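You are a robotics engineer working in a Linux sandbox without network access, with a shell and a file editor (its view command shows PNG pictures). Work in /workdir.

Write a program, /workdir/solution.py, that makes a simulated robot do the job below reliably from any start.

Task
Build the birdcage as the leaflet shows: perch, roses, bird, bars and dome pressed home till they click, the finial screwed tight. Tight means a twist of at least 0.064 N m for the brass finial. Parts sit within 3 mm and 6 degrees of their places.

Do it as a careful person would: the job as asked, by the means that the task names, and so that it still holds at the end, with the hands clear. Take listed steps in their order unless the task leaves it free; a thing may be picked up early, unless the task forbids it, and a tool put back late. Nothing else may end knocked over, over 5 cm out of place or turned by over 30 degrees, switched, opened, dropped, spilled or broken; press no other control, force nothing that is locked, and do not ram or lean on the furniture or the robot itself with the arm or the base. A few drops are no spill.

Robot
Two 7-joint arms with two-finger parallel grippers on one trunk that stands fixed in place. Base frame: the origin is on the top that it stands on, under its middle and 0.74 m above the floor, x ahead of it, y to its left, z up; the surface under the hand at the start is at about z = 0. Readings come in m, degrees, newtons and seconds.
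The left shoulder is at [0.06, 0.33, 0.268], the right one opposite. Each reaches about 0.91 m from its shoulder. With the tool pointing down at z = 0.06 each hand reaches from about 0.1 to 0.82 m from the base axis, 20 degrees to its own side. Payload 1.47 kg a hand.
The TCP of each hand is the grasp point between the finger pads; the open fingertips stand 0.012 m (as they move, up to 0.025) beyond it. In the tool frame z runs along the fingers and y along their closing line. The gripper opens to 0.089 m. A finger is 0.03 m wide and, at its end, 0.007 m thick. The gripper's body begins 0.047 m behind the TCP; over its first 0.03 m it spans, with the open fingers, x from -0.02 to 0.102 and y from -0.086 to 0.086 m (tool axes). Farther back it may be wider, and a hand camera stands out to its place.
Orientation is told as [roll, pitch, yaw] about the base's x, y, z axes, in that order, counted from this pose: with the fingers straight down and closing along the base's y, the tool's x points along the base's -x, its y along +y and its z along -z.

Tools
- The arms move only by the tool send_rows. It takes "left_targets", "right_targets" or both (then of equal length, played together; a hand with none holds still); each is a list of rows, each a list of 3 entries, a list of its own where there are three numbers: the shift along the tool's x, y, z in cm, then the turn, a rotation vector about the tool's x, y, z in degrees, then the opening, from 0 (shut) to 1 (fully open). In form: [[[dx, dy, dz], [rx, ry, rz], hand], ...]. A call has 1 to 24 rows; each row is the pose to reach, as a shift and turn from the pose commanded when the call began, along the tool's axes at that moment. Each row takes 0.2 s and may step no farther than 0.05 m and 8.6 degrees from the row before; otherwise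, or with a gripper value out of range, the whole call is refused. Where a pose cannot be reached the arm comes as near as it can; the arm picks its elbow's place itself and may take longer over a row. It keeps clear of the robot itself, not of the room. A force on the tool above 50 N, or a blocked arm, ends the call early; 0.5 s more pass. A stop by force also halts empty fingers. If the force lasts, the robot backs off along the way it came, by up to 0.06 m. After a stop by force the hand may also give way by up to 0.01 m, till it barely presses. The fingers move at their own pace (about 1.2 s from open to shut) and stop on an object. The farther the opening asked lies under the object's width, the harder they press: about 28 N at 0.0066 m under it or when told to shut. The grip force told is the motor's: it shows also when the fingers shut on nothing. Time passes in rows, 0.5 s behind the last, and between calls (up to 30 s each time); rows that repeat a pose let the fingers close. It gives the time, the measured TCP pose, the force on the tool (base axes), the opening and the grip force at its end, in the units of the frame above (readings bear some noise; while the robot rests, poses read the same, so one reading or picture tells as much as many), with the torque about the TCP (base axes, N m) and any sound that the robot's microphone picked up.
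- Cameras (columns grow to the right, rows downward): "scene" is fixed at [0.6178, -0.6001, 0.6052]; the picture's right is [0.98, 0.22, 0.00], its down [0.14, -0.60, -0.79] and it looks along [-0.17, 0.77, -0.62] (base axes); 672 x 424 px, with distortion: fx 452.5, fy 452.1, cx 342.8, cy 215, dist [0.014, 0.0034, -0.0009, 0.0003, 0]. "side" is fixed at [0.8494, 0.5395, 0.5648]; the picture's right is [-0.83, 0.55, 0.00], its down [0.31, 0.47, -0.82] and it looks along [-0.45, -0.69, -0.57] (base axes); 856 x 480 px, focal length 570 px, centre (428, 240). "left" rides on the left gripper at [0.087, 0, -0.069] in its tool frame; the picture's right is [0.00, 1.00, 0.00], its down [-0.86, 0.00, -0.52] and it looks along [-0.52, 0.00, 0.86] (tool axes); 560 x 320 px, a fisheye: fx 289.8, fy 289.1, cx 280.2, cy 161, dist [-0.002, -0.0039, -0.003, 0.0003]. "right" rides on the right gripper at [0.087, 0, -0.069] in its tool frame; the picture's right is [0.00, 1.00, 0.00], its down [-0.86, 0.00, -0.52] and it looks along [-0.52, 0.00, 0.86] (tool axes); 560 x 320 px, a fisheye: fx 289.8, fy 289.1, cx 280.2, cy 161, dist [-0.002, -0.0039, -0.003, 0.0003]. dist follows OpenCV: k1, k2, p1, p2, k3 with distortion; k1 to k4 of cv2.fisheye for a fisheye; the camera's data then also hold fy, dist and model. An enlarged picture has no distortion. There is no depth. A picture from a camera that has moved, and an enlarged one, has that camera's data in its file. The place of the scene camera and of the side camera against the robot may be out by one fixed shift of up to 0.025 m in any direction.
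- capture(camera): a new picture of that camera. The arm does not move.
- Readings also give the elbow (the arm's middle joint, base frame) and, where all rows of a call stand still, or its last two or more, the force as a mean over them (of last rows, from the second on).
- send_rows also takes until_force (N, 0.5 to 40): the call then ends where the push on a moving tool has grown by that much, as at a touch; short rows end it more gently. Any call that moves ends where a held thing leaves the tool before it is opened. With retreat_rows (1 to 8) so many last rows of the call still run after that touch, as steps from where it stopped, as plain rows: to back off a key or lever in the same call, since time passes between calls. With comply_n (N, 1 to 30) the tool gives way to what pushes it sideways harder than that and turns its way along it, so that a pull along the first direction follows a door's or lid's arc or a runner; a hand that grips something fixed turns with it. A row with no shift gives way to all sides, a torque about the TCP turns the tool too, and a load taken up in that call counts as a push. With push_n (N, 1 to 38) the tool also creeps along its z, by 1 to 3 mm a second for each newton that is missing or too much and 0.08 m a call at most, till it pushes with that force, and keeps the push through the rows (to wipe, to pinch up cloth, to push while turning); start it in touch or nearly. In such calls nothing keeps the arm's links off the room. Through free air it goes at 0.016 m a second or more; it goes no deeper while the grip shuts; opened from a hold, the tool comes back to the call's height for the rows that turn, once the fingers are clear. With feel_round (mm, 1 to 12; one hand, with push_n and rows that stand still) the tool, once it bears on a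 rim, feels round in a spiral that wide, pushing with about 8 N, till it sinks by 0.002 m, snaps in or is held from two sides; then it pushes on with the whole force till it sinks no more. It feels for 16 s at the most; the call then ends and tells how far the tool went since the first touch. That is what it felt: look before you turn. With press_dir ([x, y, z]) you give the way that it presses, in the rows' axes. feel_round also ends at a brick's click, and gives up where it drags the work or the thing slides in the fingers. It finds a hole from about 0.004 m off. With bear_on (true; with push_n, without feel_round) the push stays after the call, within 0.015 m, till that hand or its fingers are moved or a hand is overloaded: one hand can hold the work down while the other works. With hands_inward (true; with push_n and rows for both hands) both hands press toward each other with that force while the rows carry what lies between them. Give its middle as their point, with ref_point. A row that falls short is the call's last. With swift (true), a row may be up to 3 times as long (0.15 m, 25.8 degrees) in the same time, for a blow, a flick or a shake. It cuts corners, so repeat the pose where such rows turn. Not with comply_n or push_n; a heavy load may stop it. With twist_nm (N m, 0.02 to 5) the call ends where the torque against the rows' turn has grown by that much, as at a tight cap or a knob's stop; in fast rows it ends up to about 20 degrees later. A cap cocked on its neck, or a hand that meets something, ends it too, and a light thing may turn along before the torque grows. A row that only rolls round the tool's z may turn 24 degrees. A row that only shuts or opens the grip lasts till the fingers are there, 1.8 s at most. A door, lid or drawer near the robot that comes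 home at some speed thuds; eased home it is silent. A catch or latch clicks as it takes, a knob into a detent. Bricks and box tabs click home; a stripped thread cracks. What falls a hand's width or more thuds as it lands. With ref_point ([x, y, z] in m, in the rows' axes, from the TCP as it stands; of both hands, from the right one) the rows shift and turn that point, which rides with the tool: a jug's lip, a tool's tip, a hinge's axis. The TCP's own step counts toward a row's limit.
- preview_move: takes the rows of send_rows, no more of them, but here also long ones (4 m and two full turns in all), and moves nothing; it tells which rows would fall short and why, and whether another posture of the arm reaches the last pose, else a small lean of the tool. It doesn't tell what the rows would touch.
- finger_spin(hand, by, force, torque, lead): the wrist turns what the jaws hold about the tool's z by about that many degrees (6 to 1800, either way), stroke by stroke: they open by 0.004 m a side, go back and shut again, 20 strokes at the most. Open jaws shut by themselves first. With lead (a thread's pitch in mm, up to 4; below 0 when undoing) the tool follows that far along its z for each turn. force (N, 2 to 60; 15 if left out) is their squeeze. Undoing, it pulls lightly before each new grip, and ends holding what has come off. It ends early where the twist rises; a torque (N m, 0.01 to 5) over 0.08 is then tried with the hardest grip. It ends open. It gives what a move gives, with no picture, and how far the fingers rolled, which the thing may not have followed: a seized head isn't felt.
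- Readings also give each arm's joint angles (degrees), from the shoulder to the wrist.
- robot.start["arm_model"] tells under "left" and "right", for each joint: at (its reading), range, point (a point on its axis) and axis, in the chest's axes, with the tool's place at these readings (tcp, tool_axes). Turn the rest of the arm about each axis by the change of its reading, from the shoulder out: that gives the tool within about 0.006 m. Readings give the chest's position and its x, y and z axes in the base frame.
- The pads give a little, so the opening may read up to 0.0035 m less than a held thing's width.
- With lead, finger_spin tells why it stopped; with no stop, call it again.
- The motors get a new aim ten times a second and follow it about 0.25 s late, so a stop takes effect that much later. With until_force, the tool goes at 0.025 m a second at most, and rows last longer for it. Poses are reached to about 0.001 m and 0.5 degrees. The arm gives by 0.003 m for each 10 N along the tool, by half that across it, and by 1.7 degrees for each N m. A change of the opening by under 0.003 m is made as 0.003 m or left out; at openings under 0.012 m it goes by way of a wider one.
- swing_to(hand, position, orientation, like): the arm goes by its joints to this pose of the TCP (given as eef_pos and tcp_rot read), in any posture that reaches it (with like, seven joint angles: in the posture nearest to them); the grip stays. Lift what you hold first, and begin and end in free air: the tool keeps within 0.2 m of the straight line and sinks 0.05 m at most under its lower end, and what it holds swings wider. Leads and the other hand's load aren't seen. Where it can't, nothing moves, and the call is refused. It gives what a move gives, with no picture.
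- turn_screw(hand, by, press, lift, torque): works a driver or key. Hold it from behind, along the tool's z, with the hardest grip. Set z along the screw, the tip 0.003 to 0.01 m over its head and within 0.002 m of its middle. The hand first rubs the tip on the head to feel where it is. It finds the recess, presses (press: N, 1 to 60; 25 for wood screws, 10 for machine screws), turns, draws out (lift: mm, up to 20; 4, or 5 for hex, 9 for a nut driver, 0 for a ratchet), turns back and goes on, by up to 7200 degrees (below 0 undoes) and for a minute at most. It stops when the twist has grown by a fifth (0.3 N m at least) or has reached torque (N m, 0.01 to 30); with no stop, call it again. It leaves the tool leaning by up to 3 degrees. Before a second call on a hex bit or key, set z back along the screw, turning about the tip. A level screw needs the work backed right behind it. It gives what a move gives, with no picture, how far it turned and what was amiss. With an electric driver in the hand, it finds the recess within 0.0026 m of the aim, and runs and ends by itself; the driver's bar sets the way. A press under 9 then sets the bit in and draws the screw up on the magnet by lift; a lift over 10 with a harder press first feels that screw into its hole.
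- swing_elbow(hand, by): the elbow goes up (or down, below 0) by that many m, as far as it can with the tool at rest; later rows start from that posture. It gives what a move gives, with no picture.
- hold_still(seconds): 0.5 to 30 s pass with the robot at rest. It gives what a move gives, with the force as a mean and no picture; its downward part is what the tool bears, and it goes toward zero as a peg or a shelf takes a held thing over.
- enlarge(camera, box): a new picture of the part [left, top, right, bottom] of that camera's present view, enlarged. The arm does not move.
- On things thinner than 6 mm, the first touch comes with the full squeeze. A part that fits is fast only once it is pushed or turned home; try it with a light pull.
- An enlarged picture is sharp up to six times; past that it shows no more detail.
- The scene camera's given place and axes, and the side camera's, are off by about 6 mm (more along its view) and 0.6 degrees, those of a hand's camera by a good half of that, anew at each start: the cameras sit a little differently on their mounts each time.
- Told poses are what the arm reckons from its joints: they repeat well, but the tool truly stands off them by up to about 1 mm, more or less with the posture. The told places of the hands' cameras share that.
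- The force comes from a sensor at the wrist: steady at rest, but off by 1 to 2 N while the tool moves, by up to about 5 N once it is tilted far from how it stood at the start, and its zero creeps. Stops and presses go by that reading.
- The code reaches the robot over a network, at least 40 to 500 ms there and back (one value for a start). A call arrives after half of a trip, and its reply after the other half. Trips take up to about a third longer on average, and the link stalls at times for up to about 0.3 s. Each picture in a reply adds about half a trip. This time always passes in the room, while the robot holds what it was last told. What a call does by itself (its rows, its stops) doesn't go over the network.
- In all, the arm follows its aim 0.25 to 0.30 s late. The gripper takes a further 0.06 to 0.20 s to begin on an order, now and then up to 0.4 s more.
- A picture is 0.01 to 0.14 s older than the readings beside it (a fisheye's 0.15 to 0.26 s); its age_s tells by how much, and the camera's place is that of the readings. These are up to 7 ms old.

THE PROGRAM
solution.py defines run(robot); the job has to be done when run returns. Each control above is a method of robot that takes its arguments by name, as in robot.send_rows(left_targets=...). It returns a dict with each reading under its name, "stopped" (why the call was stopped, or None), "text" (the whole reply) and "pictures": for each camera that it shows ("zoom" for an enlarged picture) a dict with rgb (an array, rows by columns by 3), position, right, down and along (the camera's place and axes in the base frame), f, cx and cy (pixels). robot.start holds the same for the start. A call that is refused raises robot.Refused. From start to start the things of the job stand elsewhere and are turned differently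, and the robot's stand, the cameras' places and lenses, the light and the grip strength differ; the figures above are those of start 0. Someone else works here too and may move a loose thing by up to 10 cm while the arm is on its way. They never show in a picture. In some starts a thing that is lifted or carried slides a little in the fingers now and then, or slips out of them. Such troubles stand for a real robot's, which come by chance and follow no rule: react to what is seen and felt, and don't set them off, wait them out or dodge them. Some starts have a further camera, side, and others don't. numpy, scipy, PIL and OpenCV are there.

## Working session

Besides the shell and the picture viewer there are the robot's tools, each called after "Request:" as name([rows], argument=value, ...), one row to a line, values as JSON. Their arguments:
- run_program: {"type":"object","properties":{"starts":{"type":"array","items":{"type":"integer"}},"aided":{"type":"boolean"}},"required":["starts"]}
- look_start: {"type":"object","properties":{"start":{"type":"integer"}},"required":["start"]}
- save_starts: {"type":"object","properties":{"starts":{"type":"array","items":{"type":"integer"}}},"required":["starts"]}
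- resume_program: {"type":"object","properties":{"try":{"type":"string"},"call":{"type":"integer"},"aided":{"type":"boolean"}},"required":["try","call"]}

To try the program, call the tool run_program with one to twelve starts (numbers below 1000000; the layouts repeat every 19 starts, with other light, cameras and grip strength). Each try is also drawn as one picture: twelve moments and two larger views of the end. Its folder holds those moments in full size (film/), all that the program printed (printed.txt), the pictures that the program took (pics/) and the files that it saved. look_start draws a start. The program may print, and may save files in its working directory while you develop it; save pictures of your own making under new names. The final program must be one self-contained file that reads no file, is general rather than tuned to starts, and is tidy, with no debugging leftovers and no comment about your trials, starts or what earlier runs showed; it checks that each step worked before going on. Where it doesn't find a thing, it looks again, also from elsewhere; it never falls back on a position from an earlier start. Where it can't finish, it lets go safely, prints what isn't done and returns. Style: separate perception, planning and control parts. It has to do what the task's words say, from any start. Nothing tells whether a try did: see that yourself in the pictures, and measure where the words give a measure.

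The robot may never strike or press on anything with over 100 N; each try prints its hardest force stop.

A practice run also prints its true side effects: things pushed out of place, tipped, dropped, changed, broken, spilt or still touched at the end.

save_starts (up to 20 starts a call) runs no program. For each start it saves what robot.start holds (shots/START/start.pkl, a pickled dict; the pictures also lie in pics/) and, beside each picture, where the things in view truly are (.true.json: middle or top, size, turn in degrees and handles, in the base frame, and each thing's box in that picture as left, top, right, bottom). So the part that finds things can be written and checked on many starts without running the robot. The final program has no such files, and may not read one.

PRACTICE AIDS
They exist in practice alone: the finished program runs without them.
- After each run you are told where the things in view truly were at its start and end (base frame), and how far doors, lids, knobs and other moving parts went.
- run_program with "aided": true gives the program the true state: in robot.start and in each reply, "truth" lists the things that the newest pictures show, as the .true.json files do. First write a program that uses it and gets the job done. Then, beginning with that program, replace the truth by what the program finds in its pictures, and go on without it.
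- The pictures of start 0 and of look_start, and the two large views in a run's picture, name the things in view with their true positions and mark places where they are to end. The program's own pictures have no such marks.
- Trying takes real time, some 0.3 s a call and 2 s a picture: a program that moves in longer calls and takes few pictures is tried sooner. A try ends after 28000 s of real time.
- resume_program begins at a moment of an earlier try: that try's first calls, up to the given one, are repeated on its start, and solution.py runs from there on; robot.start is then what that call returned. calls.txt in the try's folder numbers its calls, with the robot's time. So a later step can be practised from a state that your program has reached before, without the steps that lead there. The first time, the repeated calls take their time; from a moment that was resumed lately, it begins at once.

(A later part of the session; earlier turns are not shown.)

```bash
cd /workdir && cat src/d_finding.py
```

```text
# ======================================================================================================
# Perception, part 2: finding the things on the table
# ======================================================================================================

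CELL = 2 * MM
TABLE = np.array([[0.18, -0.62], [0.66, 0.62]])      # the corners of the area that is searched
BUD, PETALS, CALYX = np.outer((8.5, 3, -1), Z) * MM  # the middles of a rose's parts
SEEN, SURE = 0.17, 0.35                              # scores from which on a thing is taken to be there


def area_round(point, radius):
    return np.array([point[:2] - radius, point[:2] + radius])


def cells_of(area):
    return np.stack(np.meshgrid(*(np.arange(low, high, CELL) for low, high in area.T), indexing='ij'), axis=-1)


def ground_map(views, colour, cells, height):
    """For each cell at this height, the share of the views that show this colour there; steep views count most."""
    points = np.insert(cells.reshape(-1, 2), 2, height, axis=1)
    coloured, seen = 0, 1e-9
    for view in views:
        pixels, rays = view.project(points), view.camera[:3, 3] - points
        weight = view.shows(pixels) * (rays[:, 2] ** 2 / (rays ** 2).sum(1)) ** 4
        coloured, seen = coloured + weight * looked_up(view.picture.coloured(colour), pixels), seen + weight
    return (coloured / seen).reshape(cells.shape[:2]).astype(np.float32)


def largest_patch(views, colour, area, height):
    """The places in the largest patch of this colour, with its gaps closed and its thin parts left out."""
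    cells = cells_of(area)
    mask = (ground_map(views, colour, cells, height) > 0.5).astype(np.uint8)
    for operation in (cv2.MORPH_CLOSE, cv2.MORPH_OPEN):
        mask = cv2.morphologyEx(mask, operation, np.ones((7, 7)))
    count, labels, sizes, _ = cv2.connectedComponentsWithStats(mask)
    return cells[labels == (1 + np.argmax(sizes[1:, cv2.CC_STAT_AREA]) if count > 1 else -1)]


def resting(kind, up, lift):
    """A pose in which the kind rests on a surface at height 0, with its middle over the origin."""
    rotation = axes(up, X + Z / 100).T
    middle, lowest = rotation @ kind.shape.middle, (kind.shape.cloud @ rotation[2]).min()
    return pose(rotation, (-middle[0], -middle[1], lift * MM - lowest))


@functools.lru_cache(maxsize=None)
def attitudes(kind):
    return [pose(turn(Z, angle)) @ resting(kind, up, lift) for up, lift in kind.rests
            for angle in np.arange(0, (kind.period or 1) if abs(up[2]) == 1 else 360, 7.5)]


def footprint(shape, place):
    """A filter for ground maps that gives 1 where the shape's plan is filled and all round it is empty."""
    half = int(shape.radius / CELL) + 5
    plan = np.zeros((2 * half + 1, 2 * half + 1), np.uint8)
    for solid in shape.solids:
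        hull = cv2.convexHull((carry(place, solid)[:, 1::-1] / CELL + half).astype(np.float32))
        cv2.fillConvexPoly(plan, np.round(hull * 16).astype(np.int32), 1, shift=4)
    margin = cv2.dilate(plan, np.ones((7, 7))) - cv2.dilate(plan, np.ones((3, 3)))
    return (plan / plan.sum() - 0.6 * margin / margin.sum()).astype(np.float32)


def colour_share(kind, place, views):
    """How much of what the views show of the kind's silhouette has the kind's colour."""
    masks = [view.silhouette(kind.shape.solids, place) > view.hidden for view in views]
    return (sum(view.picture.coloured(kind.colour)[mask].sum() for view, mask in zip(views, masks))
            / max(sum(mask.sum() for mask in masks), 1))


def edge_share(shape, place, view, reach):
    _, pixels, normals = joined(outline(shape, place, view))
    size = view.pixel_size(carry(place, shape.middle))
    return best_shift(view, pixels, normals, reach, size)[1] if len(pixels) >= 10 else 0.0


def telling(kind):
    """The shape by which a kind is known. A bar's shaft is like any stripe, so only an eighth of it counts."""
    return kind.shape if kind is not bar else BAR.partly(
        lambda points: (np.hypot(*points.T[:2]) > 3.15 * MM) | (np.abs(points[:, 2] - 49 * MM) > 58 * MM)
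        | (np.arange(len(points)) % 8 == 0))


def slidings(place):
    """The poses of a bar on the same line as this one, either way round."""
    return [place @ pose(turn(X, flip), BAR.middle + shift * MM * Z) @ pose(position=-BAR.middle)
            for flip in (0, 180) for shift in range(-42, 43, 6)]


def tumbled(kind, point, floor, views):
    """Poses near a point, in any attitude, in which the kind best covers its colour; found by trial and selection."""
    cell, chance = kind.shape.radius / 14, np.random.default_rng(0)
    cloud, grid = thinned(np.vstack(kind.shape.solids), cell) - kind.shape.middle, np.mgrid[-24:25, -24:25].reshape(2, -1).T
    planes = [axes(point - view.camera[:3, 3], X)[:, :2] for view in views]
    gains = [np.where(looked_up(view.picture.coloured(kind.colour), pixels), 1, -1.0 * view.shows(pixels))
             for view, plane in zip(views, planes) for pixels in [view.project(point + cell * grid @ plane.T)]]

    def gained(points, plane, gain):
        covered = np.zeros((len(points), len(grid)), bool)
        np.put_along_axis(covered, np.int32(np.clip(points @ np.float32(plane / cell) + 24.5, 0, 48)) @ np.int32([49, 1]), True, axis=1)
        return covered @ np.float32(gain)

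    turns, shifts = Rotation.from_quat(chance.normal(size=(300, 4))), np.zeros((300, 3))
    for stray, kept in zip(np.geomspace(1, 0.15, 14), np.geomspace(150, 12, 14).astype(int)):
        strays = chance.normal(size=(len(turns), 12, 6)) * spread(5, 20) * stray * (np.arange(12) > 0)[:, None]
        turns = Rotation.from_rotvec(strays[..., 3:].reshape(-1, 3)) * turns[np.repeat(np.arange(len(turns)), 12)]
        shifts = (shifts[:, None] + strays[..., :3]).reshape(-1, 3)
        points = np.float32(cloud) @ np.float32(turns.inv().as_matrix()) + np.float32(shifts[:, None])
        sunk = np.maximum(floor - point[2] - points[..., 2].min(1), 0) / cell
        suits = (sum(gained(points, *pair) for pair in zip(planes, gains)) - 5 * sunk ** 2).reshape(-1, 12)
        best = (12 * np.arange(len(suits)) + suits.argmax(1))[np.argsort(-suits.max(1))[:kept]]
        turns, shifts = turns[best], shifts[best]
    return [pose(turned, point + shift) @ pose(position=-kind.shape.middle) for turned, shift in zip(turns.as_matrix(), shifts)]


def leeway_of(kind, place):
    """How far a resting thing may be off a guess; one that stands upright hardly leans."""
    height, tilt = (0.3, 0.2) if kind in (plinth, stand) else (1, 0.5 if place[2, 2] > 0.999 else 5)
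    return spread((5, 5, height), (tilt, tilt, 6))


def sharpest(views, points):
    """For each place of a camera, the view that shows these points best."""
    best = {}
    for view in sorted(views, key=lambda view: -view.pixel_size(points[0])):
        share, place = view.picture.contains(view.project(points)).mean(), tuple(np.round(view.camera[:3, 3], 2))
        if share > (0.9 if place in best else 0.4):
            best[place] = view
    return list(best.values())


def distinct(things):
    """The things that fit well enough, best first, and without those that share their room with a better one."""
    def same(thing, other):
        apart = np.linalg.norm(thing.middle - other.middle)
        return apart < 0.015 or (apart < 2 * thing.kind.shape.radius
                                 and np.mean(cKDTree(other.cloud).query(thing.cloud)[0] < 2 * MM) > 0.3)

    kept = []
    for thing in sorted(things, key=lambda thing: -thing.score):
        if thing.score > SEEN and not any(same(thing, other) for other in kept):
            kept.append(thing)
    return kept


def fit_swung(shape, guess, views, **options):
    """A fit, in the tool's frame, of a thing that may have swung round the line between the pads."""
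    def fitted(angle):
        swung = twisted(guess, np.r_[ORIGIN, np.radians(angle) * Y], 20 * MM * Z)
        return fit(shape, swung, views, spread((3, 1.5, 3), (4, 6, 4)), 8 * MM, **options)

    first = fitted(0)
    best = max(map(fitted, (8, -8, 16, -16, 24, -24, 32, -32)), key=lambda fit: fit.score) if first.score < 0.7 else first
    return best if best.score > first.score + 0.05 else first


def fit_held(load, views):
    """Fits a thing in the fingers to views from all round it: first as a whole, then by the peg that has to enter."""
    shape, peg = load.kind.shape, -load.kind.peg / 2 * Z
    foot = shape.partly(lambda points: points[:, 2] < 0.5 * MM)
    first = fit_swung(foot if load.kind is rose else shape, load.place, views, camera_leeway=spread(1, 0.1))
    if load.kind is finial:
        return first
    views = [replace(view, camera=view.camera @ first.camera_error) for view in views]
    return fit(foot, first.place, views, spread(1, 0.3), 1.5 * MM, carry(first.place, peg), spread(0.3, 0.01))


def rose_marks(view, point):
    """A rose near a point shows its bud or its calyx: which, at what pixel, and the hull round its petals; or None."""
    size, (column, row) = view.pixel_size(point), view.project(point)[0]
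    rows, columns = np.ogrid[:len(view.hidden), :len(view.hidden[0])]
    near = (view.hidden == 0) & (np.hypot(columns - column, rows - row) < 0.03 / size)
    mauve, green = (view.picture.coloured(colour) & near for colour in rose.colour.split())
    lightness, red, yellow = np.moveaxis(view.picture.smooth, 2, 0)

    def peak(image):
        return np.unravel_index(np.argmax(cv2.GaussianBlur(np.float32(image), (0, 0), 3 * MM / size)), image.shape)

    def patch(mask, pixel):
        labels = cv2.connectedComponents(np.uint8(cv2.GaussianBlur(np.float32(mask), (0, 0), 1.2 * MM / size) > 0.08))[1]
        return mask & (labels == labels[pixel]) & (np.hypot(columns - pixel[1], rows - pixel[0]) < 0.022 / size)

    def hull(mask):
        return np.float32(cv2.convexHull(cv2.findNonZero(np.uint8(mask))))

    mark, pixel = BUD, peak((red - yellow) / (lightness + 10) * mauve)
    petals = patch(mauve, pixel)
    flower = patch(mauve | green, peak(green))
    if min((flower & mauve).sum(), (flower & green).sum() / 2) * size ** 2 > 60 * MM ** 2:
        within = cv2.fillConvexPoly(np.zeros_like(view.hidden), np.int32(hull(flower & mauve)), 1) > 0
        if (green & within).sum() > 0.25 * (mauve & within).sum():
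            mark, pixel, petals = CALYX, peak(green & within), flower
    in_sight = view.shows(np.vstack([(column, row), pixel[::-1] + circle(6 * MM / size, 0, 12)[:, :2]])).all()
    if petals.sum() * size ** 2 < 60 * MM ** 2 or not in_sight:
        return None
    return mark, np.array(pixel[::-1]), hull(petals)


def centre_of(hull):
    moments = cv2.moments(hull)
    return np.array([moments['m10'], moments['m01']]) / max(moments['m00'], 1)


def overlap(hull, other):
    """The area that two hulls share when they are laid centre on centre, over that which they cover together."""
    scale = 60 / np.ptp(other, axis=0).max()
    masks = [cv2.fillConvexPoly(np.zeros((160, 160), np.uint8), np.int32((corners - centre_of(corners)) * scale + 80), 1)
             for corners in (hull, other)]
    return np.sum(masks[0] & masks[1]) / np.sum(masks[0] | masks[1])


def fit_rose(guesses, views):
    """A rose's ragged edge tells little; it is placed, from the best of these guesses, by its marks and its hull."""
    middle = carry(guesses[0], ROSE.middle)
    sightings = [(view, *marks) for view in views for marks in [rose_marks(view, middle)] if marks]
    sightings = [sighting for sighting in sightings if sighting[0].pixel_size(middle) < MM] or sightings

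    def fitted(guess):
        slopes, misses, overlaps = [np.diag([0.02, 0.02, 0.5])], [ORIGIN], []
        for view, mark, marked, hull in sightings:
            facing = angle_between(view.camera[:3, 3] - middle, guess[:3, :3] @ (mark - PETALS)) < 100
            expected = cv2.convexHull(np.float32(view.project(carry(guess, ROSE.solids[-1] if mark is BUD else ROSE.cloud))))
            overlaps.append(facing * overlap(hull, expected))
            whole = min(1.1 * cv2.contourArea(hull) / cv2.contourArea(expected), 1) ** 6
            for point, pixel, weight in zip(carry(guess, (mark, PETALS)), (marked, centre_of(hull)), (1, whole)):
                slopes.append(weight * axes(view.ray(pixel), X + Y)[:, :2].T)
                misses.append(slopes[-1] @ (view.camera[:3, 3] - point))
        shift, (squares,) = np.linalg.lstsq(np.vstack(slopes), np.concatenate(misses))[:2]
        likeness = np.exp(-squares / len(sightings) / (3 * MM) ** 2) * np.mean(overlaps) ** 2
        return Thing(rose, shifted(guess, shift), likeness)

    return max(map(fitted, guesses), key=lambda thing: thing.score) if sightings else Thing(rose, guesses[0])


class Scene:
    """What is known of the table: the board, the leaflet, the loose things and what is built so far."""

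    def __init__(self):
        self.table = TABLE                    # the corners of the part of that area that is table
        self.board = pose(), np.zeros(2)      # its pose, and half its size
        self.leaflet = (0, 0), 0, 0           # the line of its foot (x by y), and its least and greatest y
        self.known = False                    # whether the things are still thought to be where they were seen
        self.loose = []
        self.plinth = None
        self.built = []                       # the fitted things, with their places told in the plinth's frame

    def cage(self):
        if self.plinth is None:
            return []
        return [self.plinth] + [Thing(thing.kind, self.plinth.place @ thing.place) for thing in self.built]

    def things(self, *besides):
        """All the things but these things and those of these kinds."""
        return [thing for thing in self.cage() + self.loose if thing not in besides and thing.kind not in besides]

    def of_kind(self, kind):
        return [thing for thing in self.loose if thing.kind is kind]

    def beyond_board(self, spots):
        """How far outside the board's edge these places (x, y) lie."""
        place, half = self.board
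        return (np.abs((spots - place[:2, 3]) @ place[:2, :2]) - half).max(-1)

    def surface(self, spots):
        return BOARD_HEIGHT * (self.beyond_board(spots) < 0)

    def on_plinth(self, spots):
        return np.linalg.norm(spots - self.plinth.place[:2, 3], axis=-1) < 0.06

    def support(self, spots):
        """The height of what things rest on at these places (x, y)."""
        return np.maximum(self.surface(spots), PLINTH_TOP * self.on_plinth(spots) if self.plinth else 0)

    def rests_at(self, kind, spot):
        return [shifted(place, (*spot, self.support(spot))) for place in attitudes(kind)]

    def unsunk(self, kind, place):
        """This pose, raised if the kind would reach below the surface there."""
        cloud = carry(place, kind.shape.cloud)
        return shifted(place, max(np.max(BOARD_HEIGHT * (self.beyond_board(cloud[:, :2]) < -6 * MM) - cloud[:, 2]), 0) * Z)

    def settled(self, place):
        """The pose in which a bar that lies about so comes to rest, across an edge if there is one."""
        middle, level = carry(place, BAR.middle), unit(place[:3, 2] * (1, 1, 0))
        tilted = [pose(axes(level + slope * Z, Z), middle) @ pose(position=-BAR.middle) for slope in np.linspace(-0.4, 0.4, 41)]
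        rises = [np.max(self.support(cloud[:, :2]) - cloud[:, 2]) for cloud in (carry(place, BAR.cloud) for place in tilted)]
        return shifted(tilted[np.argmin(rises)], min(rises) * Z)

    def behind_leaflet(self, spots, margin=0.0):
        """How far behind the leaflet's foot these places (x, y) lie; 0 before it and beside it."""
        foot, low, high = self.leaflet
        x, y = np.moveaxis(spots, -1, 0)
        return np.maximum(np.polyval(foot, y) - x, 0) * (y > low - margin) * (y < high + margin)

    def screened(self, view, kind, point, others):
        """The view, with what stands between the camera and a thing at this point hidden; round a rose, all other roses."""
        towards = point - view.camera[:3, 3]
        for thing in others:
            if np.linalg.norm(np.cross(thing.middle - point, unit(towards))) < thing.kind.shape.radius + 0.07:
                depth = np.inf if thing.kind is kind is rose else np.linalg.norm(towards) - 6 * MM
                view = view.behind(thing.kind.shape.solids, thing.place, 0.5 * MM, depth)
        return view

    def read_fixtures(self, views):
        mint, pink = largest_patch(views, 'mint', TABLE, 0), largest_patch(views, 'pink', TABLE, BOARD_HEIGHT)
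        if len(mint):
            self.table = np.percentile(mint, (0.3, 99.7), axis=0)
        if len(pink):
            centre, size, angle = cv2.minAreaRect(pink.astype(np.float32))
            self.board = pose(turn(Z, angle), (*centre, 0)), np.array(size) / 2 + 7 * MM
        white = largest_patch(views, 'white', np.array([[TABLE[0, 0], -0.45], [0.32, 0.45]]), 0)
        if len(white):
            x, y = np.array([(white[white[:, 1] == y, 0].max() + CELL / 2, y) for y in np.unique(white[:, 1])]).T
            foot = theilslopes(x, y, method='joint')[:2]
            self.leaflet = foot, *np.percentile(y[np.abs(np.polyval(foot, y) - x) < 0.01], (0, 100))

    def misleading(self, colour, cells):
        """Where the floor, the leaflet or the board's rim may have this colour."""
        wrong = self.behind_leaflet(cells, 0.05) > 0.012
        if colour in ('wood', 'brass', 'white'):
            wrong |= np.any((cells < self.table[0] + 0.01) | (cells > self.table[1] - 0.01), axis=-1)
        if colour == 'white':
            wrong |= (self.behind_leaflet(cells - (0.005, 0)) > 0) | (np.abs(self.beyond_board(cells) + 0.005) < 0.0055)
        return wrong

    def candidates(self, kind, views, area, most):
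        """Groups of poses: one group for each of the spots where the colours best suit the kind."""
        places, cells = attitudes(kind), cells_of(area)
        height = self.surface(cells).ravel() + 6 * MM if kind is bar else PLINTH_TOP if kind.colour == 'mint' else 20 * MM
        share = ground_map(views, kind.colour, cells, height) * ~self.misleading(kind.colour, cells)
        suits = np.zeros((len(places), *share.shape), np.float16)
        for suit, place in zip(suits, places):
            suit[:] = cv2.filter2D(share, -1, footprint(kind.shape, place), borderType=cv2.BORDER_CONSTANT)
        best, apart = suits.max(0), int(0.9 * kind.shape.radius / CELL) + 2
        for _ in range(most):
            peak = np.array(np.unravel_index(np.argmax(best), best.shape))
            if best[tuple(peak)] < 0.25:
                return
            low, high = np.maximum(peak - 4, 0), peak + 5
            near = suits[:, low[0]:high[0], low[1]:high[1]]
            group = []
            for index in np.argsort(-near.max((1, 2)))[:48]:
                spot = area[0] + CELL * (low + np.unravel_index(np.argmax(near[index]), near.shape[1:]))
                group.append(shifted(places[index], (*spot, self.surface(spot) if kind is plinth else self.support(spot))))
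            yield group
            low = np.maximum(peak - apart, 0)
            best[low[0]:peak[0] + apart, low[1]:peak[1] + apart] = 0

    def lying_rose(self, spot, views):
        """The rose near a spot, in one of its rests or, if that suits the views much better, leaning on something."""
        best = fit_rose(self.rests_at(rose, spot), views)
        if best.score < 0.6 and len(views) > 1:
            tilts = [resting(rose, turn(Y, tilt) @ Z, 0) for tilt in range(15, 180, 15)]
            foot = (*best.middle[:2], self.support(best.middle[:2]))
            leaning = fit_rose([pose(turn(Z, yaw), foot) @ place for place in tilts for yaw in range(0, 360, 15)], views)
            best = leaning if leaning.score > best.score + 0.12 else best
        return best

    def best_fit(self, kind, places, views, others):
        """The thing of this kind, fitted from the likeliest of these poses, that the views bear out best."""
        middle, shape = carry(places[0], kind.shape.middle), telling(kind)
        views = [self.screened(view, kind, middle, others) for view in sharpest(views, carry(places[0], kind.shape.cloud))]
        views.sort(key=lambda view: view.pixel_size(middle) * (1 if view.shows(view.project(middle))[0] else 3))
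        views = views[:1 if kind is plinth else 3]
        if not views:
            return Thing(kind, places[0])
        if kind is rose:
            return self.lying_rose(middle[:2], views)

        def likeliest(places, reach):
            return sorted(places, key=lambda place: -sum(edge_share(shape, place, view, reach) for view in views[:2]))

        def fitted(places, reach, leeway=None):
            result = max((fit(shape, place, views, leeway_of(kind, place) if leeway is None else leeway, reach) for place in places),
                         key=lambda fit: fit.score)
            return Thing(kind, result.place, result.score)

        places = likeliest(places, 8 * MM) if len(places) > 3 else places
        best = fitted(places[:3] + [place for place in places[3:] if place[2, 2] > 0.99][:1], 8 * MM)
        if kind is bar and abs(best.place[2, 2]) < 0.9:
            slid = likeliest(slidings(best.place), 3 * MM)[:2]
            best = fitted([best.place, *slid, self.settled(slid[0])], 8 * MM)
        if kind in (bird, finial, perch) and best.score < 0.6 and min(len(places), len(views)) > 1:
            if colour_share(kind, best.place, views) > 0.3:
                leaning = fitted(tumbled(kind, middle, self.support(middle[:2]), views), 3 * MM, spread(3, 10))
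                best = leaning if leaning.score > best.score + 0.1 else best
        best = max(best, fitted([best.place], 2 * MM), key=lambda thing: thing.score)
        coloured = colour_share(kind, best.place, views) * (1 - self.misleading(kind.colour, best.cloud[:, :2]).mean())
        return Thing(kind, self.unsunk(kind, best.place), best.score * coloured)

    def find(self, kind, views, area, wanted, others, guesses=(), enough=SURE):
        """Up to so many things of this kind that the views show in the area, besides the other things."""
        found = distinct([self.best_fit(kind, [guess], views, others) for guess in guesses])
        sure = [thing for thing in found if thing.score > enough]
        if len(sure) < wanted:
            free = views
            for thing in others + sure:
                if thing.kind.colour == kind.colour:
                    free = [view.behind(thing.kind.shape.solids, thing.place) for view in free]
            groups = self.candidates(kind, free, area, wanted - len(sure) + 2)
            found = distinct(found + [self.best_fit(kind, group, views, others + sure) for group in groups])
        return found[:wanted]

    def read_things(self, views, missing, due):
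        """Finds the stands and so many loose parts of each kind anew; the part that is due may have fallen into its seat."""
        stands = self.find(stand, views, TABLE, stand.count, self.cage()) + [
            thing for thing in self.of_kind(stand) if thing.score > SURE]
        stands = [thing for thing in distinct(stands) if not self.on_plinth(thing.middle[:2])]
        seats = [pose(position=thing.place[:3, 3]) for thing in stands]
        earlier, self.loose = self.loose + [Thing(due.kind, shifted(self.plinth.place @ due.place, 2 * MM * Z))], []
        for kind in (ring, dome, bird, rose, finial, perch, bar):
            guesses = [thing.place for thing in earlier if thing.kind is kind] + (seats if kind in (perch, bar) else [])
            if missing[kind]:
                self.loose += self.find(kind, views, TABLE, missing[kind], self.things(), guesses)
        lying = [thing.cloud for thing in self.of_kind(perch) + self.of_kind(finial) if abs(thing.place[2, 2]) < 0.9]
        self.loose += [thing for thing in stands
                       if all(np.linalg.norm((cloud - thing.middle)[:, :2], axis=1).min() > 4 * MM for cloud in lying)]

    def cage_turned(self, place, views, step):
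        """The plinth's pose, turned about its axis to where the free holes and the coloured parts show best."""
        seats = [thing.place[:3, 3] / MM for thing in self.built]
        free = [hole for hole in PLINTH_HOLES if not any(np.allclose(hole[0], seat) for seat in seats)]
        holes = [Shape(PLINTH_BODY, [hole], True) for hole in free]

        def likeness(turned):
            return (sum(edge_share(hole, turned, view, 1.5 * MM) for hole in holes for view in views) / len(views)
                    + sum(3 * colour_share(thing.kind, turned @ thing.place, views)
                          for thing in self.built if thing.kind in (rose, bird)))

        return max((place @ pose(turn(Z, angle)) for angle in range(0, 360, step)), key=likeness)

    def read_plinth(self, views):
        """Finds the plinth by its rim and its turn by what is on it, and tells whether it is there."""
        found = self.best_fit(plinth, [self.plinth.place], views, self.cage()[1:]) if self.plinth else None
        if found is None or found.score < SURE:
            found = next(iter(self.find(plinth, views, TABLE, 1, [])), None)
        if found is None or found.score < 0.25:
            return False
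        view = min(sharpest(views, found.cloud), key=lambda view: view.pixel_size(found.middle))
        start = pose(axes(Z, (self.plinth or found).place[:3, 0]), (*found.place[:2, 3], PLINTH_TOP))
        place = fit(PLINTH, start, [view], spread((5, 5, 0.01), 0.01), 8 * MM).place
        self.plinth = Thing(plinth, self.cage_turned(place, [view], 3), found.score)
        return True

    def find_again(self, thing, view):
        """Looks for a loose thing round its place in a close view, and tells whether it is there."""
        found = self.find(thing.kind, [view], area_round(thing.middle, 0.03), 1, self.things(thing), [thing.place], 0.6)
        if found:
            thing.place, thing.score = found[0].place, found[0].score
        return bool(found) or self.refit(thing, [view], 0.6)      # a hand's shadow can take a thing's colour away

    def refit(self, thing, views, enough=0.3):
        """Sets a loose thing's place by close views, and tells whether the last of them bears that out."""
        views = [self.screened(view, thing.kind, thing.middle, self.things(thing)) for view in views]
        if thing.kind is rose:
            found = self.lying_rose(thing.middle[:2], views[-3:])
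            there = found.score > enough and rose_marks(views[-1], thing.middle) is not None
            thing.place = self.unsunk(rose, found.place) if there else thing.place
            return there
        shape = thing.kind.shape
        place = fit(telling(thing.kind), thing.place, views[-3:], leeway_of(thing.kind, thing.place), 5 * MM).place
        result = fit(shape, place, views[-1:], spread((1, 1, 0.1), 0.1), 2 * MM)
        if result.score > enough:
            thing.place = self.unsunk(thing.kind, result.place)
        return result.score > enough

    def refit_cage(self, views, host):
        """Sets the plinth's place by close views of a host, and tells whether they bear that out."""
        place = self.plinth.place
        top = carry(place, host.cloud)[:, 2].max()
        for thing in self.things():
            if np.linalg.norm(thing.middle - self.plinth.middle) < 0.2 and thing.cloud[:, 2].max() > top + 3 * MM:
                views = [view.behind(thing.kind.shape.solids, thing.place) for view in views]
        result = fit_round(host, place, views, spread((4, 4, 1), (0.2, 0.2, 4)), 8 * MM)
        note('sight', result.score, twist_to(place, result.place) / spread(1, 1), views=views, shape=host, place=result.place)
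        if result.score > 0.5:
            self.plinth.place = result.place
        return result.score > 0.5
```

```bash
cd /workdir && cat src/e_planning.py
```

```text
# ======================================================================================================
# Planning, part 1: the arms, the room they have, and the ways to hold each part
# ======================================================================================================

NO_WAY = float('inf')
GOOD_ENOUGH = 0.25        # a search doesn't go on for a saving as small as this
ROUGH = 45                # the cost of having to move a part before it can be taken properly
STAND_OFF = 45 * MM       # a hand comes in straight along its fingers from this far
EASY_POSTURES = np.radians([(50, 0, -25, 100, 0, 75, 0), (80, 0, -55, 100, 0, 75, 0), (20, 0, 5, 100, 0, 75, 0)])
LINK_RADIUS = 0.05
REARMOST = -0.13          # the x behind which no link goes: the robot stands with its back to a wall


class Arm:
    """The kinematics of one arm; side is 1 for the left one and -1 for the right one."""

    def __init__(self, model, chest, side):
        self.side = side
        self.zero = np.radians(model['at'])
        self.low, self.high = np.radians(model['range']).T + np.radians([[6], [-6]])
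        self.points, self.axes = carry(chest, model['point']), np.array(model['axis']) @ chest[:3, :3].T
        self.tool = chest @ pose(axes(model['tool_axes'][2], np.array(model['tool_axes'][0])), model['tcp'])
        self.shoulder = self.points[1]
        self.roll_sense = np.sign(self.axes[6] @ self.tool[:3, 2])

    def forward(self, joints):
        """The tool's pose, and a point on each joint's axis and that axis."""
        rotation, shift, points, directions = np.eye(3), ORIGIN, np.zeros((7, 3)), np.zeros((7, 3))
        for index, turned in enumerate(joints - self.zero):
            points[index], directions[index] = rotation @ self.points[index] + shift, rotation @ self.axes[index]
            rotation = rotation @ cv2.Rodrigues(self.axes[index] * turned)[0]
            shift = points[index] - rotation @ self.points[index]
        return pose(rotation, shift) @ self.tool, points, directions

    def solve(self, tool, joints, wrap=False):
        """Joint angles near the given ones that reach this pose, or None; with wrap the wrist may roll right round."""
        for _ in range(40):
            reached, points, directions = self.forward(joints)
            error = twist_to(reached, tool) * (1, 1, 1, 0.3, 0.3, 0.3)
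            size = np.linalg.norm(error)
            if size < 0.3 * MM:
                return joints if self.low[6] <= joints[6] <= self.high[6] else None
            slopes = np.vstack([np.cross(directions, reached[:3, 3] - points).T, 0.3 * directions.T])
            joints = joints + slopes.T @ np.linalg.solve(slopes @ slopes.T + 1e-4 * np.eye(6), error * min(1, 0.15 / size))
            roll = (joints[6] + np.pi) % (2 * np.pi) - np.pi if wrap else joints[6]
            joints = np.r_[np.clip(joints, self.low, self.high)[:6], roll]
        return None

    def rolled_towards(self, tool, joints):
        """These joint angles, with the last one set to bring the tool's x axis nearest to that of the pose."""
        wanted = self.forward(joints)[0][:3, :3].T @ tool[:3, 0]
        return np.r_[joints[:6], joints[6] + self.roll_sense * np.radians(bearing(wanted))]

    def balls(self, joints):
        """The centres of balls that together make up the arm's links."""
        tool, points, directions = self.forward(joints)
        shoulder, wrist = points[1] - self.side * 0.085 * directions[1], points[5] + self.side * 0.045 * directions[5]
        corners = [shoulder, points[3], wrist, points[5], backed(tool, 0.2)[:3, 3]]
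        return np.vstack([np.linspace(a, b, count) for a, b, count in zip(corners, corners[1:], (6, 6, 2, 3))])

    def strain(self, joints):
        room = np.minimum(joints - self.low, self.high - joints)
        return 0.3 * np.sum((joints - EASY_POSTURES[0]) ** 2 * (1, 1, 1, 1, 1, 1, 0.1)) + np.sum(np.maximum(0.3 - room, 0)) * 5


def box_gap(opening, points, most=0.03):
    """The least distance, up to most, between the gripper and points that are told in the tool's frame."""
    points = np.column_stack([points[:, 0], np.abs(points[:, 1]), points[:, 2]])
    for low, high in np.delete(gripper_boxes(opening), np.s_[4:8], axis=0):
        near = points[(points[:, 2] > low[2] - most) & (points[:, 2] < high[2] + most) & (points[:, 1] < high[1] + most)]
        outside = np.maximum(np.maximum(low - near, near - high), 0)
        most = min(most, np.sqrt(np.einsum('ij,ij->i', outside, outside).min(initial=1)))
    return most


def crowding(gap, wanted=12 * MM):
    """The cost of passing this near to something."""
    return max(wanted / gap - 1, 0) if gap > wanted / 16 else NO_WAY


class Room:
    """What a hand has to keep clear of: the surfaces, the leaflet, the things and further points."""

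    def __init__(self, scene, besides=(), further=()):
        self.scene = scene
        foot, low, high = scene.leaflet
        leaflet = block((0, low, 0), (0, high, LEAFLET_HEIGHT), 6 * MM)
        leaflet[:, 0] = np.polyval(foot, leaflet[:, 1]) - leaflet[:, 2] / LEAFLET_SLOPE
        clouds = [thing.cloud for thing in scene.things(*besides)]
        self.cloud = thinned(np.vstack([leaflet, *clouds, *further]), 2.5 * MM)
        self.tree = cKDTree(self.cloud)

    def height(self, points):
        """How far the lowest of these points is above the table or the board."""
        return np.min(points[:, 2] - self.scene.surface(points[:, :2]))

    def floor_gap(self, tool, opening):
        return self.height(carry(tool, np.vstack(gripper_solids(opening))))

    def gripper_gap(self, tool, opening):
        local = carry(inverse(tool), self.cloud)
        return box_gap(opening, local[(local[:, 2] < 0.06) & (np.abs(local[:, 1]) < 0.12) & (np.abs(local[:, 0]) < 0.15)])

    def squeeze(self, tool, *openings):
        """The cost of the tightness in which a gripper comes in to a pose and works there with these openings."""
        if min(self.floor_gap(tool, opening) for opening in openings) < 1.2 * MM:
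            return NO_WAY
        cost = crowding(min(self.gripper_gap(tool, opening) for opening in openings))
        for distance in (0.02, STAND_OFF) if cost < NO_WAY else ():
            cost = max(cost, crowding(self.gripper_gap(backed(tool, distance), max(openings))))
        return cost

    def gap(self, points, most=0.1):
        return min(self.tree.query(points, distance_upper_bound=most)[0].min(), most)

    def links_gap(self, arm, joints):
        balls = arm.balls(joints)
        return min(self.gap(balls), self.height(balls), balls[:, 0].min() - REARMOST) - LINK_RADIUS

    def sight_cost(self, point, camera):
        """The cost of the things that stand in the way of looking at a point."""
        way = np.linspace(point, camera, 40)
        return 3 * max(0.0, 1 - self.gap(way[way[:, 2] > point[2] + 0.018]) / 0.012)


@dataclass(frozen=True, eq=False)
class Grasp:
    tool: np.ndarray      # the tool's pose in the frame of the part
    width: float
    cost: float
    fits: bool            # whether the part can be fitted when it is held so
    rough: bool = False   # whether it is only good for moving the part to a free spot


def pinches(point, approach, closing, width, overlaps, offsets=(0,), cost=0.0, fits=False):
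    """Grasps with the fingertips so many mm past a point and the fingers' middle so many mm beside it.

    The first overlap and the first offset are the best ones. The camera may be on either side.
    """
    approach = unit(approach)
    across = unit(np.cross(closing, approach))
    for (i, overlap), (j, offset), side in itertools.product(enumerate(overlaps), enumerate(offsets), (1, -1)):
        centre = (np.array(point) + overlap * approach + offset * across) * MM - fingertips(width * MM) * approach
        yield Grasp(pose(axes(approach, side * across), centre), width * MM, cost + 0.5 * i + 0.4 * j, fits)


def leaning(point, width, overlaps, offsets, leans, cost=0.0):
    """Grasps across a part's z axis from its +x side, leaning by these angles towards its top."""
    return [grasp for lean in leans
            for grasp in pinches(point, turn(Y, -lean) @ -X, Y, width, overlaps, offsets, cost + abs(lean) / 40)]


def rolled(grasps, angles):
    return [replace(grasp, tool=pose(turn(Z, angle)) @ grasp.tool) for grasp in grasps for angle in angles]


TAIL = turn(Y, -32)
GRASPS = {
    perch: [*pinches((0, 0, 37), -Z, Y, 14, (14,), (0, 6), fits=True),
            *leaning((0, 0, 1.4), 18, (6, 3.5), (-6, 0, -11, 6, 11), (0, 15, -15, 30, -30)),
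            *leaning((0, 0, -5), 8, (6, 4), (-12,), (0,), cost=2)],
    rose: [*pinches((0, 0, 6), -Z, Y, 31.7, (7, 6), (0, 4, 7, 9), fits=True),
           *(grasp for lean, offsets in ((8, (0, 5, -5, 9)), (16, (5, 9)))
             for grasp in pinches((0, 0, 6), turn(Y, lean) @ -Z, Y, 31.7, (7,), offsets, lean / 8, True)),
           *pinches((0, 0, 6), -Z, Y, 31.7, (4.3,), (0, 4, 7), 15, True),
           *pinches((0, 0, -6), Z, Y, 3.8, (3.5,), (0, 6, 11))],
    bird: [*pinches((3, 0, 14.5), -Z, Y, 22, (5.5,), (0, -6, 6), fits=True),
           *rolled(leaning((0, 0, -5), 3.8, (7, 4), (-12.3,), (0,)), range(0, 360, 15)),
           *(grasp for side in (1, -1) for lean in (0, 20, -20) for grasp in pinches(
               (20, 0, 20) + 6 * TAIL[:, 0], TAIL @ turn(Z, lean) @ (side * Y), side * TAIL[:, 2], 4, (5,), (-12.5,), 3))],
    bar: [*pinches((0, 0, 96), -Z, Y, 12, (10,), fits=True),
          *(grasp for z, width, outward, cost in ((48, 6, 0, 0), (35, 6, 0, 0.4), (60, 6, 0, 0.8), (70, 6, 0, 1.2),
                                                  (24, 6, 0, 1.2), (2, 10, -9, 4), (96, 12, 9, 4))
            for lean, overlap, offset, extra in ((0, 3.5, outward, 0), (0, 2, outward, 6), (20, 2, -10.5, 5), (-20, 2, 10.5, 5),
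                                                 (35, 2.3, -12.6, 5), (-35, 2.3, 12.6, 5))
            for grasp in leaning((0, 0, z), width, (overlap,), (offset,), (lean,), cost + extra))],
    ring: [*pinches((50.6, 0, 4.5), -Z, X, 19.8, (3.5,), fits=True)],
    dome: [*pinches((0, 0, 56), -Z, Y, 22, (5,), (0, 6), fits=True), *pinches((42.5, 0, 0), Z, X, 10.9, (2.5,)),
           *rolled(leaning((40, 0, 24), 3.2, (6,), (0,), (0, 20), cost=2), [22.5])],
    finial: [*pinches((0, 0, 7.5), -Z, Y, 24, (3.5,), fits=True),
             *leaning((0, 0, 7.5), 24, (4,), (0, 8, -8), range(-75, 76, 15))],
}


def rough_grasps(thing):
    """Pinches from all sides in which the pads meet a thing at points that lie about opposite each other."""
    height = thing.middle[2] - thing.cloud[:, 2].min()
    for yaw, lean in itertools.product(range(0, 360, 15), (0, 15, -15, 30, -30, 45, 60)):
        frame = pose(turn(Z, yaw) @ turn(Y, lean) @ FINGERS_DOWN, thing.middle)
        cloud, rise = carry(inverse(frame), thing.cloud), frame[2, 0]
        offsets = np.arange(cloud[:, 0].min() - 9 * MM, cloud[:, 0].max() + 12 * MM, 6 * MM)
        for offset, clearance in itertools.product(offsets, (1.6 * MM, 6 * MM, 13 * MM)):
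            tips = (height - clearance + offset * rise - 16 * MM * abs(rise)) / -frame[2, 2]
            pinched = cloud[(np.abs(cloud[:, 0] - offset) < 15 * MM) & (cloud[:, 2] < tips)]
            if len(pinched) < 10:
                continue
            low, high = pinched[:, 1].min(), pinched[:, 1].max()
            touches = np.array([pinched[np.abs(pinched[:, 1] - side) < 0.5 * MM].mean(0) for side in (low, high)])
            askew = np.linalg.norm((touches[1] - touches[0])[::2]) / (high - low + 4 * MM)
            inside = min(tips - touches[:, 2].max(), 15 * MM - np.abs(touches[:, 0] - offset).max())
            if high - low < 0.07 and askew < 0.4 and inside > 1.5 * MM:
                tool = frame @ pose(position=(offset, (low + high) / 2, tips - fingertips(high - low)))
                cost = ROUGH + 15 * askew + 15 * MM / inside + 100 * abs(touches[:, 0].mean())
                cost += 20 * (thing.kind is rose and high - low < 0.027)      # its petals hold only across the rim
                yield Grasp(inverse(thing.place) @ tool, round(high - low, 3), cost, False, True)


# ======================================================================================================
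# Planning, part 2: choosing hands, grasps, places and routes
# ======================================================================================================

@dataclass
class Pick:
    hand: 'Hand'
    grasp: Grasp
    tool: np.ndarray
    opening: float        # of the fingers while they come in


def cheapest(options, *further):
    """The least cost among (cost, option) pairs and its option, or None. Further costs are added as they are needed."""
    queue = [(cost, index, 0, option) for index, (cost, option) in enumerate(options) if cost < NO_WAY]
    heapq.heapify(queue)
    while queue:
        cost, index, done, option = heapq.heappop(queue)
        if done == len(further):
            return cost + done * GOOD_ENOUGH, option
        cost += further[done](option) - GOOD_ENOUGH
        if cost < NO_WAY:
            heapq.heappush(queue, (cost, index, done + 1, option))
    return NO_WAY, None


def tilt_cost(tool):
    return (angle_between(tool[:3, 2], -Z) / 30) ** 2


def camera_aimed(hand, point, distance, along, fingers):
    """The tool pose at which a hand's camera looks along a direction at a point, with the fingers to one side."""
    down = axes(along, fingers)[:, 0]
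    return pose(axes(along, np.cross(down, along)), point - distance * unit(along)) @ inverse(hand.eye)


@functools.lru_cache(maxsize=None)
def meeting_spots(side):
    """Costs and poses for a handover: z points from the giver to the taker, x halfway between their fingers."""
    return [(5 * height + (abs(yaw) + abs(lean)) / 60, pose(turn(Z, yaw) @ turn(Y, lean) @ axes(-side * Y, -Z), (0.46, 0, height)))
            for height, yaw, lean in itertools.product((0.1, 0.17, 0.28), (0, 30, -30), (0, -25))]


class Planner:
    def __init__(self, scene, hands):
        self.scene, self.hands = scene, hands
        self.in_vain = []     # the poses from which parts were to be taken and were not

    def other(self, hand):
        return self.hands[self.hands[0] is hand]

    def rest(self, hand):
        side = hand.arm.side
        return fingers_down((0.42, self.scene.board[0][1, 3] + 0.42 * side, 0.3), 120 * side)

    def room_for(self, hand):
        """The room that a hand has, with the other one where it now is."""
        other = self.other(hand)
        links = other.arm.balls(other.joints)[6:, None] + ellipsoid(ORIGIN, LINK_RADIUS, count=60)
        further = [links.reshape(-1, 3), carry(other.pose, np.vstack(gripper_solids(other.opening)))]
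        if other.load:
            further.append(carry(other.pose, other.load.cloud))
        return Room(self.scene, further=further)

    def posture(self, hand, tool, room):
        """The cost of reaching a pose and the joint angles for it."""
        best = NO_WAY, None
< truncated lines 277-291 >
...eturn strain + (0 if watched is None else room.sight_cost(watched, (backed(tool, STAND_OFF) @ hand.eye)[:3, 3]))

    def viewpoint(self, hand, thing, unlike=None):
        """A pose from which a hand's camera sees a thing well, from another side than from the pose unlike."""
        room, point = Room(self.scene, [thing]), thing.middle
        options = [(2 * rise + (0 if unlike is None else 3 * max(0, heading(yaw) @ -unlike[:3, 0] - 0.2)),
                    fingers_down((*point[:2], thing.cloud[:, 2].max() + rise), yaw))
                   for rise in (0.11, 0.16, 0.23) for yaw in range(0, 360, 30)]
        return cheapest(options, lambda tool: room.sight_cost(point, (tool @ hand.eye)[:3, 3]),
                        lambda tool: crowding(room.gripper_gap(tool, hand.opening), 0.03),
                        lambda tool: self.posture(hand, tool, room)[0])[1]

    def seating(self, hand, kind, grip, goal, width):
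        """The cost of fitting a part that has the pose grip in a hand, and the tool's pose for it."""
        room, tools = Room(self.scene, [plinth]), [place @ inverse(grip) for place in kind.alike(goal)]
        clearance = carry(tools[0], np.vstack(gripper_solids(width)))[:, 2].min() - PLINTH_TOP
        return cheapest([(tilt_cost(tool) + crowding(clearance + kind.peg - kind.entry, 6 * MM), tool) for tool in tools],
                        lambda tool: room.squeeze(tool, width + 6 * MM), lambda tool: self.stance(hand, tool, room, goal[:3, 3]))

    def picking(self, thing, sequel):
        """The least cost of picking a thing up and going on from there, and the Pick for it."""
        best = self.best_pick(thing, thing.kind.alike(thing.place), GRASPS[thing.kind], sequel)
        if best[0] > ROUGH + 15 and thing.kind not in (bar, ring, dome):
            return min(best, self.best_pick(thing, [thing.place], rough_grasps(thing), lambda *_: 0), key=lambda pair: pair[0])
        return best

    def best_pick(self, thing, places, grasps, sequel):
        room, options = Room(self.scene, [thing]), []
        for place, grasp in itertools.product(places, grasps):
            tool = place @ grasp.tool
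            if tool[2, 2] < -0.3:
                cost = grasp.cost + tilt_cost(tool) + 8 * tool[2, 1] ** 2 + (0 if grasp.fits else 12)
                cost += 4 * sum(np.linalg.norm(twist_to(tried, tool) / spread(10, 25)) < 1 for tried in self.in_vain)
                options += [(cost + extra + max(0, -8 * hand.arm.side * tool[1, 3]),
                             Pick(hand, grasp, tool, round(grasp.width + 2 * slack * MM, 4)))
                            for hand in self.hands for slack, extra in ((6, 0), (4, 0.5), (2.5, 1.5))]
        return cheapest(options, lambda pick: room.squeeze(pick.tool, pick.grasp.width, pick.opening),
                        lambda pick: self.stance(pick.hand, pick.tool, room, thing.middle),
                        lambda pick: sequel(pick.hand, pick.grasp))

    def sequel(self, kind, goal):
        """A function that tells the cost of getting a part to its goal once a hand holds it by a grasp."""
        @functools.lru_cache(maxsize=None)
        def cost_of(hand, grasp):
            grip = inverse(grasp.tool)
            if grasp.fits:
                return self.seating(hand, kind, grip, goal, grasp.width)[0]
            cost = self.handover(hand, kind, grip, grasp.width)[0] / 3
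            return cost if cost < NO_WAY else 20 + self.setting_down(hand, kind, grip, grasp.width)[0]

        return cost_of

    def choosing(self, kind, sequel):
        """Of the loose things of a kind, the one that is in the way or else easiest to take, and the Pick for it if there is one."""
        things = self.scene.of_kind(kind)
        in_the_way = [thing for thing in things if thing.score > SURE and self.scene.on_plinth(thing.cloud[:, :2]).any()]
        picks = [(*self.picking(thing, sequel), thing) for thing in in_the_way or things]
        _, pick, thing = min(picks, default=(NO_WAY, None, None),
                             key=lambda option: min(option[0], 99) - 5 * option[2].score + 50 * (option[2].score < SURE))
        return thing, pick

    def still_good(self, pick, tool, thing):
        """Whether a Pick can be made with the tool at this pose in place of the planned one."""
        return (np.linalg.norm(twist_to(pick.tool, tool) / spread(8, 16)) < 1
                and Room(self.scene, [thing]).squeeze(shifted(tool, 1.5 * MM * Z), pick.grasp.width, pick.opening) < NO_WAY)

    def withdrawal(self, hand):
        """The pose to which a hand draws back with what it has just grasped: along its fingers, or else out sideways."""
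        room = Room(self.scene)
        ways = [-STAND_OFF * hand.aim[:3, 2]] + [length * (heading(yaw) + 0.2 * Z) for length in (0.04, 0.09) for yaw in range(0, 360, 10)]

        def rubbing(way):
            path = [*np.linspace(8 * MM * unit(way), way, 12), *(way + np.outer(np.linspace(0.01, 0.12, 8), Z))]
            gaps = np.array([self.gap_at(hand, shifted(hand.aim, shift), room) for shift in path])
            return np.sum(np.maximum(1 - gaps / (3 * MM), 0))

        return shifted(hand.aim, cheapest([(min(index, 1), way) for index, way in enumerate(ways)], rubbing)[1])

    def sighting(self, hand, tool):
        """Two poses from which a hand's camera sees the cage from different sides, the last being the given one."""
        room = Room(self.scene)
        pivot = pose(position=carry(tool, hand.load.place[:3, 3]))
        options = [(abs(abs(roll) - 90) / 30 + 30 * lift, shifted(pivot, lift * Z) @ pose(turn(Z, roll)) @ inverse(pivot) @ tool)
                   for roll in (90, -90, 60, -60, 120, -120) for lift in (0, 0.03, 0.07)]
        _, other = cheapest(options, lambda post: crowding(self.gap_at(hand, post, room), 0.02) + self.posture(hand, post, room)[0])
        return [other, tool]

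    def handover(self, giver, kind, grip, opening):
        """The cost of handing a part over, and the giver's pose for it and the other hand's Pick."""
        taker, room, options = self.other(giver), Room(self.scene), []
        giver_cloud = np.vstack(gripper_solids(opening))
        for place, grasp in itertools.product(kind.alike(grip, 45), [grasp for grasp in GRASPS[kind] if grasp.fits]):
            local, spread_to = place @ grasp.tool, round(grasp.width + 12 * MM, 4)
            cramp = crowding(box_gap(spread_to, carry(inverse(local), giver_cloud), 6 * MM), 6 * MM)
            if cramp < NO_WAY:
                meeting = inverse(pose(axes(Z - local[:3, 2], Z + local[:3, 2] + X / 100), place[:3, 3]))
                for cost, spot in meeting_spots(giver.arm.side):
                    options.append((grasp.cost + cramp + cost, (spot @ meeting, Pick(taker, grasp, spot @ meeting @ local, spread_to))))
        return cheapest(options, lambda option: crowding(room.gap(carry(option[0] @ grip, kind.shape.cloud)), 0.03),
                        lambda option: room.squeeze(option[0], opening + 12 * MM) + room.squeeze(option[1].tool, option[1].opening),
                        lambda option: self.stance(giver, option[0], room) + self.stance(taker, option[1].tool, room))

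    def free_spots(self, room, count=6):
        """The places on the board that lie farthest from everything."""
        spots = cells_of(TABLE)[::5, ::5].reshape(-1, 2)
        spots = spots[(self.scene.beyond_board(spots) < -0.04) & (np.abs(spots[:, 1]) < 0.3)]
        free = room.tree.query(np.insert(spots, 2, 0.03, axis=1))[0] + 0.1 * spots[:, 0]
        for _ in range(count):
            spot = spots[np.argmax(free)]
            free[np.linalg.norm(spots - spot, axis=1) < 0.08] = 0
            yield np.r_[spot, BOARD_HEIGHT]

    def setting_down(self, hand, kind, grip, opening):
        """The cost of setting a part down in a free spot, upright if may be (the bird with its peg up), and its pose there."""
        room, options, handy = Room(self.scene), [], -Z if kind is bird else Z
        for spot, (up, lift) in itertools.product(self.free_spots(room), kind.rests):
            rest = resting(kind, up, 0)
            for place in kind.alike(rest) if lift == 0 else ():
                for yaw in range(0, 360, 30) if (place @ inverse(grip))[2, 2] < -0.3 and abs(up[2]) < 1 else (0,):
                    there = pose(turn(Z, yaw), spot) @ place
                    options.append((angle_between(up, handy) / 5 + tilt_cost(there @ inverse(grip)), there))

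        def regrasp_cost(place):
            return NO_WAY if self.best_pick(Thing(kind, place), kind.alike(place), GRASPS[kind], lambda *_: 0)[1] is None else 0

        return cheapest(options, lambda place: room.squeeze(shifted(place @ inverse(grip), 4 * MM * Z), opening, opening + 8 * MM),
                        lambda place: self.stance(hand, place @ inverse(grip), room), regrasp_cost)

    def lowering(self, hand):
        """A pose over a free spot from which a hand can go straight down till its load touches."""
        room = Room(self.scene)
        options = [(rank + abs(yaw - 130) / 100, fingers_down(spot + 0.2 * Z, yaw * hand.arm.side))
                   for rank, spot in enumerate(self.free_spots(room)) for yaw in range(-50, 310, 30)]
        return cheapest(options, lambda tool: room.squeeze(shifted(tool, -0.17 * Z), hand.opening + 10 * MM),
                        lambda tool: self.posture(hand, tool, room)[0] + self.stance(hand, shifted(tool, -0.17 * Z), room))[1]

    def tamping(self, hand, thing):
        """The pose at which a hand's shut fingers bear on the top of a fitted thing."""
        over = fingers_down((thing.kind.shape.cloud[:, 2].max() + fingertips(0)) * Z, 0)
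        return self.seating(hand, thing.kind, inverse(over), thing.place, 0)[1]

    def gauging(self, hand):
        """Three poses in which a hand shows the foot of its load to the other one's camera, and that hand's pose."""
        room, watcher, side = Room(self.scene), self.other(hand), hand.arm.side
        foot = carry(hand.load.place, -hand.load.kind.peg / 2 * Z)
        options = []
        for x, y, height, yaw in itertools.product((0.47, 0.52, 0.42), (0, 0.08, -0.08), (0.09, 0.15, 0.24, 0.3), (0, 20, -20)):
            point, lean = np.array([x, y, height]), turn(Z, yaw) @ turn(X, -25 * side)
            shown = [pose(lean @ turn(Z, side * roll) @ FINGERS_DOWN, point) @ pose(position=-foot[2] * Z) for roll in (40, 140, 240)]
            options.append((4 * height + 3 * abs(y) + abs(yaw) / 60,
                            (point, shown, camera_aimed(watcher, point, 0.2, lean @ (side * Y), Z))))

        def view_cost(option):
            point, along = option[0], (option[2] @ watcher.eye)[:3, 2]
            behind = np.linspace(point - 0.2 * along, point + along * (point[2] - BOARD_HEIGHT) / -along[2], 50)
            return min(crowding(room.gap(behind), 0.025), 2) + crowding(room.gap(point[None]), 0.04)

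        def poses(option):
            return [(watcher, option[2])] + [(hand, tool) for tool in option[1]]

        return cheapest(options, view_cost,
                        lambda option: sum(crowding(room.gripper_gap(tool, who.opening), 0.025) for who, tool in poses(option)),
                        lambda option: sum(self.posture(who, tool, room)[0] for who, tool in poses(option)) / 2)[1]

    def gap_at(self, hand, tool, room):
        """The least gap round a hand and its load at a pose."""
        gaps = [room.gripper_gap(tool, hand.opening), room.floor_gap(tool, hand.opening)]
        if hand.load:
            cloud = carry(tool, hand.load.cloud)
            gaps += [room.gap(cloud, 0.03), room.height(cloud)]
        return min(gaps)

    def passable(self, hand, start, end, room):
        """Whether the arm, the gripper and the load keep clear of everything on a swing between two postures.

        The tool may go as even turns of the joints take it, in a straight line, or anywhere between the two.
        """
        count = int(np.abs((end - start) * (3, 3, 3, 3, 2, 2, 1)).max() / 0.1) + 2
        first, last = (hand.arm.forward(joints)[0][:3, 3] for joints in (start, end))
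        for joints, straight in zip(np.linspace(start, end, count), np.linspace(first, last, count)):
            tool = hand.arm.forward(joints)[0]
            aside = straight - tool[:3, 3]
            shifts = np.linspace(ORIGIN, aside, int(np.linalg.norm(aside) / 0.02 + 1.8))
            margin = 15 * MM + 0.1 * min(np.linalg.norm(straight - first), np.linalg.norm(straight - last), 0.1)
            if room.links_gap(hand.arm, joints) < MM or any(self.gap_at(hand, shifted(tool, shift), room) < margin
                                                            for shift in shifts):
                return False
        return True

    def lifts(self, hand, tool, room):
        """The heights above a pose to and from which a hand can go straight."""
        least = min(self.gap_at(hand, tool, room), 8 * MM) - MM
        free = itertools.takewhile(lambda lift: self.gap_at(hand, shifted(tool, lift * Z), room) > least,
                                   np.arange(17) * 15 * MM)
        return list(free)[::3]

    def routes(self, hand, tool):
        """Ways to a pose: a pose straight above the hand, one above the aim, and a posture for that.

        The lowest way comes first. Where the robot doesn't take that it may go round about, so the highest ones follow.
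        """
        room, here = self.room_for(hand), hand.aim
        starts = {rise: hand.arm.solve(shifted(here, rise * Z), hand.joints) for rise in self.lifts(hand, here, room)}
        ends = {drop: self.posture(hand, shifted(tool, drop * Z), room)[1] for drop in self.lifts(hand, tool, room)}
        pairs = sorted(itertools.product(starts, ends), key=sum)

        def free(pairs):
            for rise, drop in pairs:
                start, end = starts[rise], ends[drop]
                if start is not None and end is not None and self.passable(hand, start, end, room):
                    yield shifted(here, rise * Z), shifted(tool, drop * Z), end

        return itertools.chain(itertools.islice(free(pairs), 1), itertools.islice(free(reversed(pairs)), 7))

    def way_out(self, hand):
        """A pose nearby that a hemmed-in hand reaches by going straight, best along its fingers; None if it has room."""
        room, here = self.room_for(hand), hand.pose

        def tightness(tool):
            joints = hand.arm.solve(tool, hand.joints)
            gap = -0.02 if joints is None else min(self.gap_at(hand, tool, room), room.links_gap(hand.arm, joints) + 0.01)
            return max(1 - gap / 0.02, 0) ** 2

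        ways = [-here[:3, 2], Z] + [unit(heading(yaw) + rise * Z) for rise in (1, 0.1) for yaw in range(0, 360, 30)]
        return None if tightness(here) == 0 else cheapest(
            [(0.5 * min(index, 1), shifted(here, STAND_OFF * way)) for index, way in enumerate(ways)],
            lambda tool: sum(tightness(between(here, tool, share)) for share in np.linspace(0.1, 1, 10)))[1]
```

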